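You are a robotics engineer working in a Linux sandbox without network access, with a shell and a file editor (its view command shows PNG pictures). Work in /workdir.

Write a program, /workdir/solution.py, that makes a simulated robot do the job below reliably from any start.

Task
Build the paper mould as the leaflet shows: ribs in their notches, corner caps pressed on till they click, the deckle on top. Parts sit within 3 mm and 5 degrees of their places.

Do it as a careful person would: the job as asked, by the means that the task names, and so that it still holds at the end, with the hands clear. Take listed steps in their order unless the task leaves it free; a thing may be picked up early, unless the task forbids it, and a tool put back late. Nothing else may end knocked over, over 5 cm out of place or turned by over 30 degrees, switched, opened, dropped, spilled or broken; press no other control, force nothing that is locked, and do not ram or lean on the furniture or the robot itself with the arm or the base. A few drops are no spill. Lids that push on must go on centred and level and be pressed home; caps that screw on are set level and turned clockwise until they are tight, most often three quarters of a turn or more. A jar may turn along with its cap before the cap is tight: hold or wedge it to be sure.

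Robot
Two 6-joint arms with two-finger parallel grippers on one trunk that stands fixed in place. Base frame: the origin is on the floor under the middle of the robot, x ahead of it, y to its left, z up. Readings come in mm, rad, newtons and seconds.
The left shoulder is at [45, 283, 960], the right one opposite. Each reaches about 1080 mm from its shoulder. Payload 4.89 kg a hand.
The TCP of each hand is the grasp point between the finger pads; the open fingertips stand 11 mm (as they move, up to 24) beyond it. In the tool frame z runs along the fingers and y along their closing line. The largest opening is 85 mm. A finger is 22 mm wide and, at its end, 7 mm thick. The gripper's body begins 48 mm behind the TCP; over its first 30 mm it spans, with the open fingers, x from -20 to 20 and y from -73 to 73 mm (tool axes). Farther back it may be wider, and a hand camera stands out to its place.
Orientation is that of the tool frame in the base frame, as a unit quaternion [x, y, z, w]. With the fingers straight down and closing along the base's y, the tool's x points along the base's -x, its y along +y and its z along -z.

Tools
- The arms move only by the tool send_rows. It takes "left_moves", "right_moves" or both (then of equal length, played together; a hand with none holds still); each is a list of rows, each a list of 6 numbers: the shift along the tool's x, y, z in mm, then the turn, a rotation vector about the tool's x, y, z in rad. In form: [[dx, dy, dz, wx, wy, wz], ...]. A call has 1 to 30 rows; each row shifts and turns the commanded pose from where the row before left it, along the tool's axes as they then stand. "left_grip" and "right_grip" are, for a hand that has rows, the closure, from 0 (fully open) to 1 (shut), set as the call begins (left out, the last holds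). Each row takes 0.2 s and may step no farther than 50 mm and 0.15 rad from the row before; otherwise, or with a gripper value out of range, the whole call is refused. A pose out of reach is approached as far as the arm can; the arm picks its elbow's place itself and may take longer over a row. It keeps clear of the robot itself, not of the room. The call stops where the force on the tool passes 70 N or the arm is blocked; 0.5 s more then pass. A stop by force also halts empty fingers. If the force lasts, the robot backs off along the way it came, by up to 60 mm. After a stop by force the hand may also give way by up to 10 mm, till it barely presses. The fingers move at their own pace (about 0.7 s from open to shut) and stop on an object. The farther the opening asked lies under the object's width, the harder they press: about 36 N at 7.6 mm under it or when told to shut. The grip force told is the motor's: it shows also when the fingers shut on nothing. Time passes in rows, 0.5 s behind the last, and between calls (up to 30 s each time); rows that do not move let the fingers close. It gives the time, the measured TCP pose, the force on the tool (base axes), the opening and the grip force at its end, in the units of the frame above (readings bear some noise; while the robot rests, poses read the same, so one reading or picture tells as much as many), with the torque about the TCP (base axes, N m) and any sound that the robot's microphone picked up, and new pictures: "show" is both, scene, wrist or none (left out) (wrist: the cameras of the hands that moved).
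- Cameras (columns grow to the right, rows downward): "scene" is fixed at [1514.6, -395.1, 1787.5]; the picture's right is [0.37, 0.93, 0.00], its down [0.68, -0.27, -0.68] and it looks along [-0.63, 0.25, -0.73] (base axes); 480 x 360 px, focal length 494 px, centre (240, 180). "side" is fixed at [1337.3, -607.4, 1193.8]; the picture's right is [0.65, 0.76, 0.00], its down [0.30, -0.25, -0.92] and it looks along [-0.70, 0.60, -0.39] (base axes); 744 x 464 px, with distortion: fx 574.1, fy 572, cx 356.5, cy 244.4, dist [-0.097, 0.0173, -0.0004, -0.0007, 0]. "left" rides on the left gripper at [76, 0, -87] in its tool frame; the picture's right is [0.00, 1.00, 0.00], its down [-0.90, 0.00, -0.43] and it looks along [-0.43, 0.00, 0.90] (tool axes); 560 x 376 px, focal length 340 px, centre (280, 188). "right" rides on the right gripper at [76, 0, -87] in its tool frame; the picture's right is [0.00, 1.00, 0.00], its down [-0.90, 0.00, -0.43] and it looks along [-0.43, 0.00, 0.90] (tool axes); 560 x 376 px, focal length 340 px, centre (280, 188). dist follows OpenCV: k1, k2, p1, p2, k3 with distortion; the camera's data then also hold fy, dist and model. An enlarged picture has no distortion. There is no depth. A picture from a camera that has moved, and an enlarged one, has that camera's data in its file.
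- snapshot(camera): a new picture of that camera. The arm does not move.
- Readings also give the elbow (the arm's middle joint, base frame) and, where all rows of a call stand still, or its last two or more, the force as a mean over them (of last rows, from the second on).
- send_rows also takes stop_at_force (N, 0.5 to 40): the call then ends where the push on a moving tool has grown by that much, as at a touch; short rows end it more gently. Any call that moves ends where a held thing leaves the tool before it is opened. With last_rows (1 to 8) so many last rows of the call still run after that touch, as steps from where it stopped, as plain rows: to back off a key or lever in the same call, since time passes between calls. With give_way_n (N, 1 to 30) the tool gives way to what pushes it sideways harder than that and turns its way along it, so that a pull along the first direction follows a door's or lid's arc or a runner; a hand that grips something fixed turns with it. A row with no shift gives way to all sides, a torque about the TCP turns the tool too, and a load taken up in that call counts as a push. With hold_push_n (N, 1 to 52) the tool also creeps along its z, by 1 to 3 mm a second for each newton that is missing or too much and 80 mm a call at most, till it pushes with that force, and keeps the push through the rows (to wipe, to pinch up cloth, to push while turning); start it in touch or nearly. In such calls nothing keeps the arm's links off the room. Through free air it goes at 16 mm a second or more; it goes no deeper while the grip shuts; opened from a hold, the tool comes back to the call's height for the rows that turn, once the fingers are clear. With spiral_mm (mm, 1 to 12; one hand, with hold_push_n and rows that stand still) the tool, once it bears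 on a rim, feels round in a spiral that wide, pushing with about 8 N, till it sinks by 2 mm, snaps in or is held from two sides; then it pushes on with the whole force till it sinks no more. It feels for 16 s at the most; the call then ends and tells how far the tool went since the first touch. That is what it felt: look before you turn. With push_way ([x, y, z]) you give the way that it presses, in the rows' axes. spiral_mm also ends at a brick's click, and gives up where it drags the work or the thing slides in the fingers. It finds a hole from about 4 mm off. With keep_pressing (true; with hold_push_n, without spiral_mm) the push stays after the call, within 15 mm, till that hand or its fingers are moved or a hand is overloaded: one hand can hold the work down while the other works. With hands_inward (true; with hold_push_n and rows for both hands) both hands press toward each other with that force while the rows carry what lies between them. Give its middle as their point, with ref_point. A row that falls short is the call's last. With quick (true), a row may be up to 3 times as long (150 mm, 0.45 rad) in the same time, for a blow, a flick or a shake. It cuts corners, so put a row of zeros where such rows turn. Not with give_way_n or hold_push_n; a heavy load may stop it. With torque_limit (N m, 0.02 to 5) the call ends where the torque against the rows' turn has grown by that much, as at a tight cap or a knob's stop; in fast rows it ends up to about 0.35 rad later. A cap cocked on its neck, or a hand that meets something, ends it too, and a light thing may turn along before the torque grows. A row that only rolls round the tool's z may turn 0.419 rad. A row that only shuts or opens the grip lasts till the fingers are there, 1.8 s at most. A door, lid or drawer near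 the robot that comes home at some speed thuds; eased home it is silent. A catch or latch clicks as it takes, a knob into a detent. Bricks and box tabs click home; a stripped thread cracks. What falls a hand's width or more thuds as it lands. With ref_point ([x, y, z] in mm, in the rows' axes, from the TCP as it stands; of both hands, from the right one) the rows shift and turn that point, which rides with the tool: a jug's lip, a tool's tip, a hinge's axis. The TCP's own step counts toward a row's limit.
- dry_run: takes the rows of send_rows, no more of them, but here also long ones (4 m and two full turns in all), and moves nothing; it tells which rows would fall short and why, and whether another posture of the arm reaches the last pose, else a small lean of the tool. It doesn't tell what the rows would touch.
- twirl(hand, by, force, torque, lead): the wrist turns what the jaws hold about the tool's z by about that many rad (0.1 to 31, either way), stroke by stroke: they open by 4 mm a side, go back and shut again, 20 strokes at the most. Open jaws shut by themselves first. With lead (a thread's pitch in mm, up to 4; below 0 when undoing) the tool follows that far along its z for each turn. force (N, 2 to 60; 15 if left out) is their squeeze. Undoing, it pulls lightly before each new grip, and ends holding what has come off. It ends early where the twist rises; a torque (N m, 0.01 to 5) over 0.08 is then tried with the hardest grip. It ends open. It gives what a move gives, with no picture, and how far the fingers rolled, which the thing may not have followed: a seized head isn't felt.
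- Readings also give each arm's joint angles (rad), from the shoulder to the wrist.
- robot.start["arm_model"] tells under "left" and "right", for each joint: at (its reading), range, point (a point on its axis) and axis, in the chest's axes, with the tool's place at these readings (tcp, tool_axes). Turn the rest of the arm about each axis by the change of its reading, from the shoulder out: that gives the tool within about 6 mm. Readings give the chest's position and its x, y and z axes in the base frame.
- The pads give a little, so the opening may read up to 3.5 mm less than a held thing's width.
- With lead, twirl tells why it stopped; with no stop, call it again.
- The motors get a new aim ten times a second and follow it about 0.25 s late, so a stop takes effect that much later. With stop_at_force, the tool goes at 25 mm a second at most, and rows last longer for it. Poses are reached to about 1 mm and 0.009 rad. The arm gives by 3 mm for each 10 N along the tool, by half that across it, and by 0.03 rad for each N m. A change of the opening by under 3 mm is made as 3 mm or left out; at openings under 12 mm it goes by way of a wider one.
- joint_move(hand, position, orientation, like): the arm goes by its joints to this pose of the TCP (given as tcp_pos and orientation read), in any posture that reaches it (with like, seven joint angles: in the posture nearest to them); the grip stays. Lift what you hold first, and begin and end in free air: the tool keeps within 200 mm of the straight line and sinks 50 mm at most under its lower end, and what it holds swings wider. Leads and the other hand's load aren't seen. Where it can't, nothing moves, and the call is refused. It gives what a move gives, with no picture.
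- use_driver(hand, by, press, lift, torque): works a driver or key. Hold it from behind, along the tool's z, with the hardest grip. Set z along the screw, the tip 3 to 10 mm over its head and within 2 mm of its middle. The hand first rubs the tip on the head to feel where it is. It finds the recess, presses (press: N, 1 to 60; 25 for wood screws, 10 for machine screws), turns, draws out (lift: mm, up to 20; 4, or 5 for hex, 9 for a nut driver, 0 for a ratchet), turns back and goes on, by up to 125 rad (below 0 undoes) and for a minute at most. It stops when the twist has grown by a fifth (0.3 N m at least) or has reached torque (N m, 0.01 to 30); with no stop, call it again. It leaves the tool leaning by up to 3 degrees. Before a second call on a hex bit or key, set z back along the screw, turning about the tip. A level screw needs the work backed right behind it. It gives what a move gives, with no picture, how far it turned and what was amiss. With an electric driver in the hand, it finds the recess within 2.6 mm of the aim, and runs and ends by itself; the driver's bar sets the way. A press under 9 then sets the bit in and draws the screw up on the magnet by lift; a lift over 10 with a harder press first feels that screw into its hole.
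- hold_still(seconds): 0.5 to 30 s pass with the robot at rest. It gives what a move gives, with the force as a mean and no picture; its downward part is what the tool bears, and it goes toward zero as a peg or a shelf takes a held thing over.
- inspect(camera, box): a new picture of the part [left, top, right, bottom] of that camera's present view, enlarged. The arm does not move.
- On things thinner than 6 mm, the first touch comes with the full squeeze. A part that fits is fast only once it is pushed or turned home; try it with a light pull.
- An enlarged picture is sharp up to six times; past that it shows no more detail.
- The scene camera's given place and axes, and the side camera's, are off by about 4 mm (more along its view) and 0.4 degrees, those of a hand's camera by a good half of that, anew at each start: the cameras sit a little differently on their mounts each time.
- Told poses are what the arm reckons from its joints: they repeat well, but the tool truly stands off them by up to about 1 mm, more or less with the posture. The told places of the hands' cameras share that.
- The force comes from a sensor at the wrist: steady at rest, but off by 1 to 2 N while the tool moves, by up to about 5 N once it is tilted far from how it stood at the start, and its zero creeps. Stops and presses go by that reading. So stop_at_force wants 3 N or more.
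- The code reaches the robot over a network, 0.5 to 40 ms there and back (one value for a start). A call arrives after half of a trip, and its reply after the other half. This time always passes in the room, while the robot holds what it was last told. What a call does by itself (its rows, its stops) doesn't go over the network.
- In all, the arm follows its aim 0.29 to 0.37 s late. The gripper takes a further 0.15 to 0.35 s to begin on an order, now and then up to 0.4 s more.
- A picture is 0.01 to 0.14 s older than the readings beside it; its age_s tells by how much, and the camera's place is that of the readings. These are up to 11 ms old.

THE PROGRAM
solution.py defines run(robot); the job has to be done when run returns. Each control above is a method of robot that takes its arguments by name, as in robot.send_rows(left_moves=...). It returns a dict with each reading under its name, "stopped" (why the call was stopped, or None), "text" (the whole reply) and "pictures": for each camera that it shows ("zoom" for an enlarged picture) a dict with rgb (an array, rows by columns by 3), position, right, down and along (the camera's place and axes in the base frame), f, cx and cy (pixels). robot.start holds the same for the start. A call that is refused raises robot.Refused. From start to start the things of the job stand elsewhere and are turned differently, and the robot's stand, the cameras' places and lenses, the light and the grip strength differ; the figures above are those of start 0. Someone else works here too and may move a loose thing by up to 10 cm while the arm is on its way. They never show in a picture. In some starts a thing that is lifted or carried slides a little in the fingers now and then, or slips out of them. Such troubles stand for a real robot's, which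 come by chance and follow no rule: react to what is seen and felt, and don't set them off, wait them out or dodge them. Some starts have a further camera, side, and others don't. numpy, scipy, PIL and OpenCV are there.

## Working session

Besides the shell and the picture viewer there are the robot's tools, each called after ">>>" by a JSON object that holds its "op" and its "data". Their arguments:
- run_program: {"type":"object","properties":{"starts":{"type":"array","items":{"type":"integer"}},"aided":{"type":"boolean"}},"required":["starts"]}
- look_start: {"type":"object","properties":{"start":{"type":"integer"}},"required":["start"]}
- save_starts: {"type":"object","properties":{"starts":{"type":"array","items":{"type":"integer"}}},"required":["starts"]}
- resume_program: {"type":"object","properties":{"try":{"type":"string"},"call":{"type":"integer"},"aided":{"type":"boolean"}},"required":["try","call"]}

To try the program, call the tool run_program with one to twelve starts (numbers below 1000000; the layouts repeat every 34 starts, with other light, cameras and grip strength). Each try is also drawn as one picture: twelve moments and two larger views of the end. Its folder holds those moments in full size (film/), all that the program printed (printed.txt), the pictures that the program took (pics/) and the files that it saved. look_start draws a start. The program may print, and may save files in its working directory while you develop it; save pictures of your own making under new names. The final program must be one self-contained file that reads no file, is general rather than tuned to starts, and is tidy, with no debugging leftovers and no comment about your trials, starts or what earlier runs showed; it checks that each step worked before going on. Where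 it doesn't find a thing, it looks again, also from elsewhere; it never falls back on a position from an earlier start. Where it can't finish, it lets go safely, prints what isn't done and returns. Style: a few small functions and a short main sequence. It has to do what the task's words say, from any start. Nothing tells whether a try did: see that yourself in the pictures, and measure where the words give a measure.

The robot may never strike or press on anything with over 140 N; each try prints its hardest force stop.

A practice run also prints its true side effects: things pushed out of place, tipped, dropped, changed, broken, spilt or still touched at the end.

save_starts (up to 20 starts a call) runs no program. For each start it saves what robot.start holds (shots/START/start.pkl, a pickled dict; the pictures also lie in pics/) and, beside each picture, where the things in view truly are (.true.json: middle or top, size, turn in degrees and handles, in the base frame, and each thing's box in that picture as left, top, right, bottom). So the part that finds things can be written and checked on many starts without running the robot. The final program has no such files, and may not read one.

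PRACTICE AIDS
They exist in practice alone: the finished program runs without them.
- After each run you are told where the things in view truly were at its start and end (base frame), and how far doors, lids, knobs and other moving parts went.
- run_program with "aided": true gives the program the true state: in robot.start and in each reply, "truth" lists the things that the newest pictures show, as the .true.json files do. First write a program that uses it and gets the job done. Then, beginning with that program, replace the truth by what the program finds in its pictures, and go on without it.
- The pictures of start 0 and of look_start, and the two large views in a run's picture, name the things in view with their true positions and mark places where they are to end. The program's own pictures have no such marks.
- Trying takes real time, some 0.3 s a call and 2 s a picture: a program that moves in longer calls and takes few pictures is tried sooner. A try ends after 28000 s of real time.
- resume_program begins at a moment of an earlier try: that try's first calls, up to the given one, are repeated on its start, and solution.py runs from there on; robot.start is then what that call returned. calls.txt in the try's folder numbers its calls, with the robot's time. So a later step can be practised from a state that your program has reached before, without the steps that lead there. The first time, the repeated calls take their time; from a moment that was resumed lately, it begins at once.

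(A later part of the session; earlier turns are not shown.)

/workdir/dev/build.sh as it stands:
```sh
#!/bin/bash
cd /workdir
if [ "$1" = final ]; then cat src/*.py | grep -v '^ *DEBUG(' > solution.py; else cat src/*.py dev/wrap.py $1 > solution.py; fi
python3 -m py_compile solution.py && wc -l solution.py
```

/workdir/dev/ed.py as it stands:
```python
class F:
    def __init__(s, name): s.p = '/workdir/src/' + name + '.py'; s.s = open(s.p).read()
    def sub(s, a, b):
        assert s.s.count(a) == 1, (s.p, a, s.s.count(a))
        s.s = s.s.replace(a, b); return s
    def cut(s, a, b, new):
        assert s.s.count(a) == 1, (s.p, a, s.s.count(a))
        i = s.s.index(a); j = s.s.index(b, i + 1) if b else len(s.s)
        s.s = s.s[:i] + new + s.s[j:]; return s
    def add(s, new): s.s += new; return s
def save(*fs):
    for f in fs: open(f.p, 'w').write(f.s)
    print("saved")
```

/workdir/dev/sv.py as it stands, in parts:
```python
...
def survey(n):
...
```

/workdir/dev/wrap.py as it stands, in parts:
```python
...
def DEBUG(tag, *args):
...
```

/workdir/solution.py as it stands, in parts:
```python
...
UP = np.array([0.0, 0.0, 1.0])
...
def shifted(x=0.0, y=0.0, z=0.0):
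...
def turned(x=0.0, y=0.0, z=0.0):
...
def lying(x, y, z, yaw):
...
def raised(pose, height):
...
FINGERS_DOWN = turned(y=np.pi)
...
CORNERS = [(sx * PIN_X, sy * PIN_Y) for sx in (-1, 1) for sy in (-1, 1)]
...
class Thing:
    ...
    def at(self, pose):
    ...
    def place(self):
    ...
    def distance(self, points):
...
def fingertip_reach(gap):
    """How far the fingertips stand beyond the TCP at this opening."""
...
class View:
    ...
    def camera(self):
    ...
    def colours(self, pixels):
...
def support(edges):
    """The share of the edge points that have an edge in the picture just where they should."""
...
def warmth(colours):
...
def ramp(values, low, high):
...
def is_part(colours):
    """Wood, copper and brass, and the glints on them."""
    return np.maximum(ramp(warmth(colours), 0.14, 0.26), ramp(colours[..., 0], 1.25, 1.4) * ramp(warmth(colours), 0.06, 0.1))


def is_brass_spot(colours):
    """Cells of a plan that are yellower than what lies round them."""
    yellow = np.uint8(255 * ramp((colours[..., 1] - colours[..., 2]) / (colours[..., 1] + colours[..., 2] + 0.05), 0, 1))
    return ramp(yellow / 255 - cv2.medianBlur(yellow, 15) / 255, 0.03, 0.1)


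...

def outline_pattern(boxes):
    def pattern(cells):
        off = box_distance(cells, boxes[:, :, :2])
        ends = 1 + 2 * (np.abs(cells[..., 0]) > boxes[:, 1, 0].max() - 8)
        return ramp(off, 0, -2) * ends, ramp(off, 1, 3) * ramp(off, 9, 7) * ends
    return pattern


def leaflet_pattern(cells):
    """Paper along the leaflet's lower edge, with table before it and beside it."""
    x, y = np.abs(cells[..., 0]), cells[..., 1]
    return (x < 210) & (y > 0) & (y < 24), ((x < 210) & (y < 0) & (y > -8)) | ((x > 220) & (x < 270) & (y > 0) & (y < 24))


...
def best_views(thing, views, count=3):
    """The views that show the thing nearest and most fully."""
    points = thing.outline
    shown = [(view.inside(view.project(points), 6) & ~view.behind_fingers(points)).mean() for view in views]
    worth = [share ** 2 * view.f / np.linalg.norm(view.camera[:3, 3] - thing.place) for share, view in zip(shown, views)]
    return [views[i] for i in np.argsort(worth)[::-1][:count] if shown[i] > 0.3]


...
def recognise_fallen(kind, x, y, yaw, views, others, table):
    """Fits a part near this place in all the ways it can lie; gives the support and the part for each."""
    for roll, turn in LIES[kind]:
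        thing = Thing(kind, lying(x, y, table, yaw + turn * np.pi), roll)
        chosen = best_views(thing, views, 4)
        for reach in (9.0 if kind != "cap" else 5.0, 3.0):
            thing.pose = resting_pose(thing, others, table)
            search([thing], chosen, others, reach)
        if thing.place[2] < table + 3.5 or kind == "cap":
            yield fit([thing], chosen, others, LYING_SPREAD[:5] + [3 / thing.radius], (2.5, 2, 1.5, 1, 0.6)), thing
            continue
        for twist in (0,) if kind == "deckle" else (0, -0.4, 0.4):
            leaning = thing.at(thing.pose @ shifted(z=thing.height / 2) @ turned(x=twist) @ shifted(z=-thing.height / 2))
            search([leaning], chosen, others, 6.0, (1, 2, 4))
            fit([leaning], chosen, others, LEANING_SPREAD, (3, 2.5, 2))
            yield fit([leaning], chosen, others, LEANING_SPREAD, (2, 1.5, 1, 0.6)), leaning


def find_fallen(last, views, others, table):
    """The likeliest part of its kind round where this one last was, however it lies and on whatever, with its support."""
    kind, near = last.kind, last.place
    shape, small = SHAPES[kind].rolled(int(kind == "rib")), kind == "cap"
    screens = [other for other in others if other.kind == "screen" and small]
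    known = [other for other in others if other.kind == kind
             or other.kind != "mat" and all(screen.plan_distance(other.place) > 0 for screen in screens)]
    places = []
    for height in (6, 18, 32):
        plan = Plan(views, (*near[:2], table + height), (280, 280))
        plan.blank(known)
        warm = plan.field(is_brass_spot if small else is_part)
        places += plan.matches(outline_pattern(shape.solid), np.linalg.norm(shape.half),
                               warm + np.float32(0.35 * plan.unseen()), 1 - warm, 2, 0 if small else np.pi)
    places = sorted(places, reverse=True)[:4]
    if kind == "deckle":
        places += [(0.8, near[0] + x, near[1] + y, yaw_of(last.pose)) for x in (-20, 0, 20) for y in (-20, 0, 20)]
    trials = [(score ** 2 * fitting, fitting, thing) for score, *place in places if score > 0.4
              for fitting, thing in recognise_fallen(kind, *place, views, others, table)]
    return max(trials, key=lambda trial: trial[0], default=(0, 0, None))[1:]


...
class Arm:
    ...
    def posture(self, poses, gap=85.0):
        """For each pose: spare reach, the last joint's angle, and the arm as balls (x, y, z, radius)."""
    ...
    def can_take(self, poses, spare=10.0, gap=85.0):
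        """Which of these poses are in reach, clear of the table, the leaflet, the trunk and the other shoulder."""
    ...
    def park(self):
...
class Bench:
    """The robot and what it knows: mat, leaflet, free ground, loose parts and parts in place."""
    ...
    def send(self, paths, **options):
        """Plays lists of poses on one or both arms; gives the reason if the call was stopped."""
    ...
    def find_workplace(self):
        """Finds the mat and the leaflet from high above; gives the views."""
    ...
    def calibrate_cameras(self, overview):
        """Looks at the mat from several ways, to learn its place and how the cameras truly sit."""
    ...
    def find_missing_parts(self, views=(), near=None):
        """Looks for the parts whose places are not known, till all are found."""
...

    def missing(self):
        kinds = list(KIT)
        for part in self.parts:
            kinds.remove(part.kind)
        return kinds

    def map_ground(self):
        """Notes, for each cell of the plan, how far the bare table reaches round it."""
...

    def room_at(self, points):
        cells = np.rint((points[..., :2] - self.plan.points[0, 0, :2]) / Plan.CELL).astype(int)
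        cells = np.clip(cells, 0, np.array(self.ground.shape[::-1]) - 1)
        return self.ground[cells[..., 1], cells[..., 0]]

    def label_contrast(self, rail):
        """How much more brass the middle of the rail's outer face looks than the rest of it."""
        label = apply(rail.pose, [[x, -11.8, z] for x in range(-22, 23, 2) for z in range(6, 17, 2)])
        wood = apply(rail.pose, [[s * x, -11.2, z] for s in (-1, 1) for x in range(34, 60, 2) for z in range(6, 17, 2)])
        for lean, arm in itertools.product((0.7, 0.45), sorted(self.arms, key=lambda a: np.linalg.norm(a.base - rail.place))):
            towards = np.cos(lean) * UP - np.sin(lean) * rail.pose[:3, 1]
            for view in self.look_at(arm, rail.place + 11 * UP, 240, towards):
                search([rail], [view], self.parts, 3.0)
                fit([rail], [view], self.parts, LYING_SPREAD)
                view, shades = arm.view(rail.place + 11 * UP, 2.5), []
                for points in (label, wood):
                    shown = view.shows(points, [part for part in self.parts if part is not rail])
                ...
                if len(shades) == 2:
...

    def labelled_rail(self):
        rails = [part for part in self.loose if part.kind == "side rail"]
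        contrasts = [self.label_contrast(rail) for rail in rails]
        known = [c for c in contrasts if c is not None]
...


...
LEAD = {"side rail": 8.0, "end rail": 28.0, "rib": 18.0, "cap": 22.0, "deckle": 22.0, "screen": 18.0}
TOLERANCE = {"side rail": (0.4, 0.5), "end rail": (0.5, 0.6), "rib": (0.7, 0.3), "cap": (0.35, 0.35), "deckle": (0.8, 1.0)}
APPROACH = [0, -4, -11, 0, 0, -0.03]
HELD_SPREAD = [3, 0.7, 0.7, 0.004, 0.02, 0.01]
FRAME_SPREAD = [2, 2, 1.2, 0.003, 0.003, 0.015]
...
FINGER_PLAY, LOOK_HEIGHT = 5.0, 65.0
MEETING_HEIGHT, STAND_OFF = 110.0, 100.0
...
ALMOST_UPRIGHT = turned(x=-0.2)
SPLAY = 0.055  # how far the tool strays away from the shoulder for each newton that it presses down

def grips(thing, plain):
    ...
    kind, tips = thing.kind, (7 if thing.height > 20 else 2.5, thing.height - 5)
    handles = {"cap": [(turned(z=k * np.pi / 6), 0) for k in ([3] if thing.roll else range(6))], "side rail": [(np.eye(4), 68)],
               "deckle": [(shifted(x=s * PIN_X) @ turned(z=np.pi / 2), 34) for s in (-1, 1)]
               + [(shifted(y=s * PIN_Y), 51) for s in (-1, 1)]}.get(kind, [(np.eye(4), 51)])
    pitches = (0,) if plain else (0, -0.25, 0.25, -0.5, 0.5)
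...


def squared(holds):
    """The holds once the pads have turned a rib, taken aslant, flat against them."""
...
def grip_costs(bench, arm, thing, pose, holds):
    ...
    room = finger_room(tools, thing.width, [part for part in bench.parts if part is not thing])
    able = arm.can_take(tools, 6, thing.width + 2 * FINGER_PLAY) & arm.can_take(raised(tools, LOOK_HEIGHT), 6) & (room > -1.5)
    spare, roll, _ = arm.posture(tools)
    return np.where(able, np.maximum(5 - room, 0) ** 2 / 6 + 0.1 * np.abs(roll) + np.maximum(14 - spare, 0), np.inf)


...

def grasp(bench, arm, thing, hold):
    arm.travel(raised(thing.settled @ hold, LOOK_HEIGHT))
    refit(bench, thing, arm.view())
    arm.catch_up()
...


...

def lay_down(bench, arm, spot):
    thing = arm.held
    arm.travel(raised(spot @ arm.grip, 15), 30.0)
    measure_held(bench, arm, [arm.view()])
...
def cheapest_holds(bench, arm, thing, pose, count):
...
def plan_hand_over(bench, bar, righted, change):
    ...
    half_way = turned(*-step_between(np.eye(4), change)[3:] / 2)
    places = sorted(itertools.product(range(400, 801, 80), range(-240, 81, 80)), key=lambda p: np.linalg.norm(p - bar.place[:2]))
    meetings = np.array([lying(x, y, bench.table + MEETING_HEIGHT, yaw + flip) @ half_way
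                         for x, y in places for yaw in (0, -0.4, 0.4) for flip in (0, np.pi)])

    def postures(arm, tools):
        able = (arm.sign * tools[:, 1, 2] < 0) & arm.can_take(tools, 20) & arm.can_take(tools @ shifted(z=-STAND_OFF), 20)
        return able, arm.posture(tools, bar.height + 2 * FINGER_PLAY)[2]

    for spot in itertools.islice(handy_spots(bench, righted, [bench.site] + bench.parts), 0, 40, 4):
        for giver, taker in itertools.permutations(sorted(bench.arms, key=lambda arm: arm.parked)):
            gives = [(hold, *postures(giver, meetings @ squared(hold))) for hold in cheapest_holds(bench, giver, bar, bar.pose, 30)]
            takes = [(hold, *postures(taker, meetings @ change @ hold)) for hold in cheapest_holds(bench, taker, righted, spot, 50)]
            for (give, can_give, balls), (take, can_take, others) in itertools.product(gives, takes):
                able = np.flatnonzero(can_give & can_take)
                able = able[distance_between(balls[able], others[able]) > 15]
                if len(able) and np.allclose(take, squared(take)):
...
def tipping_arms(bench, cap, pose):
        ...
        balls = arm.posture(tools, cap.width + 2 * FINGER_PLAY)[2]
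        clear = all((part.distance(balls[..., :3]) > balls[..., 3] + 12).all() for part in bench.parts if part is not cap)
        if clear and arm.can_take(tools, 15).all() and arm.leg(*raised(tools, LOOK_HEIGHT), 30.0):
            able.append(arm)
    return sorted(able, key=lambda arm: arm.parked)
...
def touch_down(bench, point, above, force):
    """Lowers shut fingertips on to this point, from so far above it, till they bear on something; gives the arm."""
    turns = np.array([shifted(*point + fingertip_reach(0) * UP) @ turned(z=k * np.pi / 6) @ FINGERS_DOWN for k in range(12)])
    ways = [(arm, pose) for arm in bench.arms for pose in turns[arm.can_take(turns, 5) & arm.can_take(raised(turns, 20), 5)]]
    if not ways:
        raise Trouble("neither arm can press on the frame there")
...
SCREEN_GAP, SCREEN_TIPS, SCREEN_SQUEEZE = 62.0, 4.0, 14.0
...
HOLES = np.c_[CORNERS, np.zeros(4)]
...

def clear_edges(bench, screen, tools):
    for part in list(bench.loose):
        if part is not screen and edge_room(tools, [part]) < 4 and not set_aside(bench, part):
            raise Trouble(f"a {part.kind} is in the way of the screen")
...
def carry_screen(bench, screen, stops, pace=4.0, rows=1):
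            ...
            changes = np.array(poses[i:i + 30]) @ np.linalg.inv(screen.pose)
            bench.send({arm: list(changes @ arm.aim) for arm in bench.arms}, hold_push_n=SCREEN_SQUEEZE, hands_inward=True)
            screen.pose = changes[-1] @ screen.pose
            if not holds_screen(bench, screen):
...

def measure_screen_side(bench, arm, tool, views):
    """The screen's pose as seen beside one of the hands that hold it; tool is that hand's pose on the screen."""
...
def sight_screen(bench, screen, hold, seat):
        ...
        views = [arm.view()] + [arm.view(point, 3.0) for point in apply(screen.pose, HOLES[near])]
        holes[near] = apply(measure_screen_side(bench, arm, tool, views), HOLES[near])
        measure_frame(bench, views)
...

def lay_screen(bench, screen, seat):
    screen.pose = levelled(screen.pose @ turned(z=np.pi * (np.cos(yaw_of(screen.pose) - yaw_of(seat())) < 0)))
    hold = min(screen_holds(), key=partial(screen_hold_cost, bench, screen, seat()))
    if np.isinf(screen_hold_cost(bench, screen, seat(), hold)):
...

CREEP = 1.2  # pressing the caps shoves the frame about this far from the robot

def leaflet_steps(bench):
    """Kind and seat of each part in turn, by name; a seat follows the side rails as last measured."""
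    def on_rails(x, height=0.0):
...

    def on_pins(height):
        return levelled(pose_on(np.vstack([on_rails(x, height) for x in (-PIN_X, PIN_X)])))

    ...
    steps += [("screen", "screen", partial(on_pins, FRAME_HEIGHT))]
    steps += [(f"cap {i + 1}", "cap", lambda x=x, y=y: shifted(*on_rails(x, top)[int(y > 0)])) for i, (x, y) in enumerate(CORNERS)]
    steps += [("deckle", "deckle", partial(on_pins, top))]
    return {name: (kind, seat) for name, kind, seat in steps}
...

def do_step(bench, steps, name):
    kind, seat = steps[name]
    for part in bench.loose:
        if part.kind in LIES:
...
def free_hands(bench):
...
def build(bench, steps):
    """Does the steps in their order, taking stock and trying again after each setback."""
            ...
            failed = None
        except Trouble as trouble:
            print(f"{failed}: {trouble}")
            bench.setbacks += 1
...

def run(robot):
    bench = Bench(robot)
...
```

```bash
cd /workdir; rm -rf src_032; cp -r src src_032; cd dev; python3 - <<'EOF'
from ed import *
e=F('b_gfind')
e.sub('''    return np.maximum(ramp(warmth(colours), 0.14, 0.26), ramp(colours[..., 0], 1.25, 1.4) * ramp(warmth(colours), 0.06, 0.1))
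''','''    glint = ramp(colours[..., 0], 1.25, 1.4) * ramp(warmth(colours), 0.06, 0.1)
    return np.maximum(ramp(warmth(colours), 0.14, 0.26), glint)
''')
e.sub('''    yellow = np.uint8(255 * ramp((colours[..., 1] - colours[..., 2]) / (colours[..., 1] + colours[..., 2] + 0.05), 0, 1))
''','''    green, blue = colours[..., 1], colours[..., 2]
    yellow = np.uint8(255 * ramp((green - blue) / (green + blue + 0.05), 0, 1))
''')
e.sub('''    return (x < 210) & (y > 0) & (y < 24), ((x < 210) & (y < 0) & (y > -8)) | ((x > 220) & (x < 270) & (y > 0) & (y < 24))
''','''    band = (y > 0) & (y < 24)
    return (x < 210) & band, ((x < 210) & (y < 0) & (y > -8)) | ((x > 220) & (x < 270) & band)
''')
e.sub('''    worth = [share ** 2 * view.f / np.linalg.norm(view.camera[:3, 3] - thing.place) for share, view in zip(shown, views)]
''','''    worth = [share ** 2 * view.f / np.linalg.norm(view.camera[:3, 3] - thing.place)
             for share, view in zip(shown, views)]
''')
e.sub('''            leaning = thing.at(thing.pose @ shifted(z=thing.height / 2) @ turned(x=twist) @ shifted(z=-thing.height / 2))
''','''            middle = thing.height / 2
            leaning = thing.at(thing.pose @ shifted(z=middle) @ turned(x=twist) @ shifted(z=-middle))
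''')
e.sub('''"""The likeliest part of its kind round where this one last was, however it lies and on whatever, with its support."""''',
'''"""The support and the likeliest part of this kind round its last place, however it lies and on whatever."""''')
e.sub('''def outline_pattern(boxes):
''','''def outline_pattern(boxes):
    """The pattern of a part: its colour inside these boxes and a free rim round them, the ends counting most."""
''')
save(e)

e=F('d_bench')
e.sub('''        for lean, arm in itertools.product((0.7, 0.45), sorted(self.arms, key=lambda a: np.linalg.norm(a.base - rail.place))):
''','''        arms = sorted(self.arms, key=lambda arm: np.linalg.norm(arm.base - rail.place))
        for lean, arm in itertools.product((0.7, 0.45), arms):
''')
e.sub('''    def missing(self):
''','''    def missing(self):
        """The kinds of the parts whose places are not known."""
''')
e.sub('''    def labelled_rail(self):
''','''    def labelled_rail(self):
        """The loose side rail that bears the brass label."""
''')
e.sub('''    def room_at(self, points):
''','''    def survey(self):
        """Finds the workplace, sets the cameras on it, and finds the parts and the free ground."""
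        overview = self.find_workplace()
        self.find_missing_parts(overview + self.calibrate_cameras(overview))
        self.map_ground()

    def room_at(self, points):
''')
save(e)

e=F('e_handle')
e.sub('''TOLERANCE = {"side rail": (0.4, 0.5), "end rail": (0.5, 0.6), "rib": (0.7, 0.3), "cap": (0.35, 0.35), "deckle": (0.8, 1.0)}
''','''TOLERANCE = {"side rail": (0.4, 0.5), "end rail": (0.5, 0.6), "rib": (0.7, 0.3), "cap": (0.35, 0.35),
             "deckle": (0.8, 1.0)}
''')
e.sub('''    handles = {"cap": [(turned(z=k * np.pi / 6), 0) for k in ([3] if thing.roll else range(6))], "side rail": [(np.eye(4), 68)],
''','''    handles = {"cap": [(turned(z=k * np.pi / 6), 0) for k in ([3] if thing.roll else range(6))],
               "side rail": [(np.eye(4), 68)],
''')
e.sub('''    able = arm.can_take(tools, 6, thing.width + 2 * FINGER_PLAY) & arm.can_take(raised(tools, LOOK_HEIGHT), 6) & (room > -1.5)
''','''    able = arm.can_take(tools, 6, thing.width + 2 * FINGER_PLAY) & arm.can_take(raised(tools, LOOK_HEIGHT), 6)
    able &= room > -1.5
''')
e.sub('''    places = sorted(itertools.product(range(400, 801, 80), range(-240, 81, 80)), key=lambda p: np.linalg.norm(p - bar.place[:2]))
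''','''    places = sorted(itertools.product(range(400, 801, 80), range(-240, 81, 80)),
                    key=lambda place: np.linalg.norm(place - bar.place[:2]))
''')
e.sub('''        able = (arm.sign * tools[:, 1, 2] < 0) & arm.can_take(tools, 20) & arm.can_take(tools @ shifted(z=-STAND_OFF), 20)
        return able, arm.posture(tools, bar.height + 2 * FINGER_PLAY)[2]
''','''        able = arm.can_take(tools, 20) & arm.can_take(tools @ shifted(z=-STAND_OFF), 20)
        return able & (arm.sign * tools[:, 1, 2] < 0), arm.posture(tools, bar.height + 2 * FINGER_PLAY)[2]
''')
e.sub('''            gives = [(hold, *postures(giver, meetings @ squared(hold))) for hold in cheapest_holds(bench, giver, bar, bar.pose, 30)]
            takes = [(hold, *postures(taker, meetings @ change @ hold)) for hold in cheapest_holds(bench, taker, righted, spot, 50)]
''','''            gives = [(hold, *postures(giver, meetings @ squared(hold)))
                     for hold in cheapest_holds(bench, giver, bar, bar.pose, 30)]
            takes = [(hold, *postures(taker, meetings @ change @ hold))
                     for hold in cheapest_holds(bench, taker, righted, spot, 50)]
''')
e.sub('''        clear = all((part.distance(balls[..., :3]) > balls[..., 3] + 12).all() for part in bench.parts if part is not cap)
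''','''        clear = all((part.distance(balls[..., :3]) > balls[..., 3] + 12).all()
                    for part in bench.parts if part is not cap)
''')
e.sub('''    turns = np.array([shifted(*point + fingertip_reach(0) * UP) @ turned(z=k * np.pi / 6) @ FINGERS_DOWN for k in range(12)])
    ways = [(arm, pose) for arm in bench.arms for pose in turns[arm.can_take(turns, 5) & arm.can_take(raised(turns, 20), 5)]]
''','''    turns = np.array([lying(*point + fingertip_reach(0) * UP, k * np.pi / 6) @ FINGERS_DOWN for k in range(12)])
    ways = [(arm, pose) for arm in bench.arms
            for pose in turns[arm.can_take(turns, 5) & arm.can_take(raised(turns, 20), 5)]]
''')
e.sub('''def grasp(bench, arm, thing, hold):
''','''def grasp(bench, arm, thing, hold):
    """Looks at the part once more from above it, then shuts the fingers on it."""
''')
e.sub('''def lay_down(bench, arm, spot):
''','''def lay_down(bench, arm, spot):
    """Sets the held part down on a free spot and checks where it lies."""
''')
e.sub('''SPLAY = 0.055  # how far the tool strays away from the shoulder for each newton that it presses down''',
'''SPLAY = 0.055  # the arm's give away from its shoulder, for each newton that it presses down''')
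save(e)

e=F('f_main')
e.sub('''            bench.send({arm: list(changes @ arm.aim) for arm in bench.arms}, hold_push_n=SCREEN_SQUEEZE, hands_inward=True)
''','''            paths = {arm: list(changes @ arm.aim) for arm in bench.arms}
            bench.send(paths, hold_push_n=SCREEN_SQUEEZE, hands_inward=True)
''')
e.sub('''    steps += [(f"cap {i + 1}", "cap", lambda x=x, y=y: shifted(*on_rails(x, top)[int(y > 0)])) for i, (x, y) in enumerate(CORNERS)]
''','''    steps += [(f"cap {i + 1}", "cap", partial(on_pin, x, y, top)) for i, (x, y) in enumerate(CORNERS)]
''')
e.sub('''    def on_pins(height):
''','''    def on_pin(x, y, height):
        return shifted(*on_rails(x, height)[int(y > 0)])

    def on_pins(height):
''')
e.sub('def measure_screen_side(bench, arm, tool, views):','def measure_screen_side(arm, tool, views):')
e.sub('measure_screen_side(bench, arm, tool, views), HOLES','measure_screen_side(arm, tool, views), HOLES')
e.sub('''CREEP = 1.2  # pressing the caps shoves the frame about this far from the robot''',
'''CREEP = 1.2  # allowance for the frame sliding away from the robot under the presses''')
e.sub('''def clear_edges(bench, screen, tools):
''','''def clear_edges(bench, screen, tools):
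    """Lays aside the loose parts that the fingers would meet beside the screen."""
''')
e.sub('''def lay_screen(bench, screen, seat):
''','''def lay_screen(bench, screen, seat):
    """Takes the screen between both hands and sets it on the pins; back on its rest if that fails."""
''')
e.sub('''def do_step(bench, steps, name):
''','''def do_step(bench, steps, name):
    """Fits one part and checks that it is in its place."""
''')
e.sub('''        except Trouble as trouble:
            DEBUG("TROUBLE", trouble)''','''        except (Trouble, bench.robot.Refused) as trouble:
            DEBUG("TROUBLE", trouble)''')
e.cut('def run(robot):',None,'''def withdraw(bench):
    """Sets down whatever is still held and takes the arms away from the work."""
    try:
        free_hands(bench)
        for arm in bench.arms:
            arm.park()
    except (Trouble, bench.robot.Refused) as trouble:
        print("The arms are not parked:", trouble)


def run(robot):
    bench = Bench(robot)
    DEBUG("bench", bench)
    steps = leaflet_steps(bench)
    try:
        bench.survey()
        build(bench, steps)
    except (Trouble, robot.Refused) as trouble:
        print("Stopped:", trouble)
    finally:
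        withdraw(bench)
        undone = [name for name in steps if name not in bench.built]
        print("Not done: " + ", ".join(undone) if undone else "The mould is built.")
''')
save(e)
EOF
cd ..; dev/build.sh final; python3 dev/lint.py | head -8 | cut -c1-400; diff <(cat src_032/*.py | grep -v '^ *DEBUG(') solution.py | grep -c '^[<>]'; tail -50 solution.py
```

```text
saved
saved
saved
saved
1994 solution.py
unused def run
195 [(33, 'lay_screen'), (31, 'hand_over'), (28, 'push_screen_back'), (26, 'leaflet_steps'), (25, 'calibrate'), (24, 'posture'), (24, 'plan_hand_over'), (22, 'measure'), (22, 'do_step'), (21, 'grips'), (21, 'free_spots'), (21, 'fit_in')]
120 0 0
['            print(f"{failed}: {trouble}")', '        print("The arms are not parked:", trouble)', '        print("Stopped:", trouble)', '        print("Not done: " + ", ".join(undone) if undone else "The mould is built.")']
['# ---------------------------------------------------------------- poses (4 x 4 matrices)', '# ---------------------------------------------------------------- shapes of the parts', '# ---------------------------------------------------------------- fitting shapes to pictures', '# ---------------------------------------------------------------- finding things on the table', '# The ways in which 
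108
        seated = came_to_rest_in(bench, kind, seat)
    if not seated and kind != "deckle":
        find_frame(bench)
    if not seated and part and part.kind in LIES:
        bench.find_lost_part(part)
    if bench.missing():
        bench.find_missing_parts(near=part and part.place)


def build(bench, steps):
    """Does the steps in their order, taking stock and trying again after each setback."""
    failed = None
    for _ in range(3 * len(steps)):
        try:
            if failed:
                take_stock(bench, *steps[failed])
            failed = next((name for name in steps if name not in bench.built), None)
            if failed is None:
                return
            do_step(bench, steps, failed)
            failed = None
        except (Trouble, bench.robot.Refused) as trouble:
            print(f"{failed}: {trouble}")
            bench.setbacks += 1
            if bench.setbacks > 5:
                return


def withdraw(bench):
    """Sets down whatever is still held and takes the arms away from the work."""
    try:
        free_hands(bench)
        for arm in bench.arms:
            arm.park()
    except (Trouble, bench.robot.Refused) as trouble:
        print("The arms are not parked:", trouble)


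def run(robot):
    bench = Bench(robot)
    steps = leaflet_steps(bench)
    try:
        bench.survey()
        build(bench, steps)
    except (Trouble, robot.Refused) as trouble:
        print("Stopped:", trouble)
    finally:
        withdraw(bench)
        undone = [name for name in steps if name not in bench.built]
        print("Not done: " + ", ".join(undone) if undone else "The mould is built.")
```

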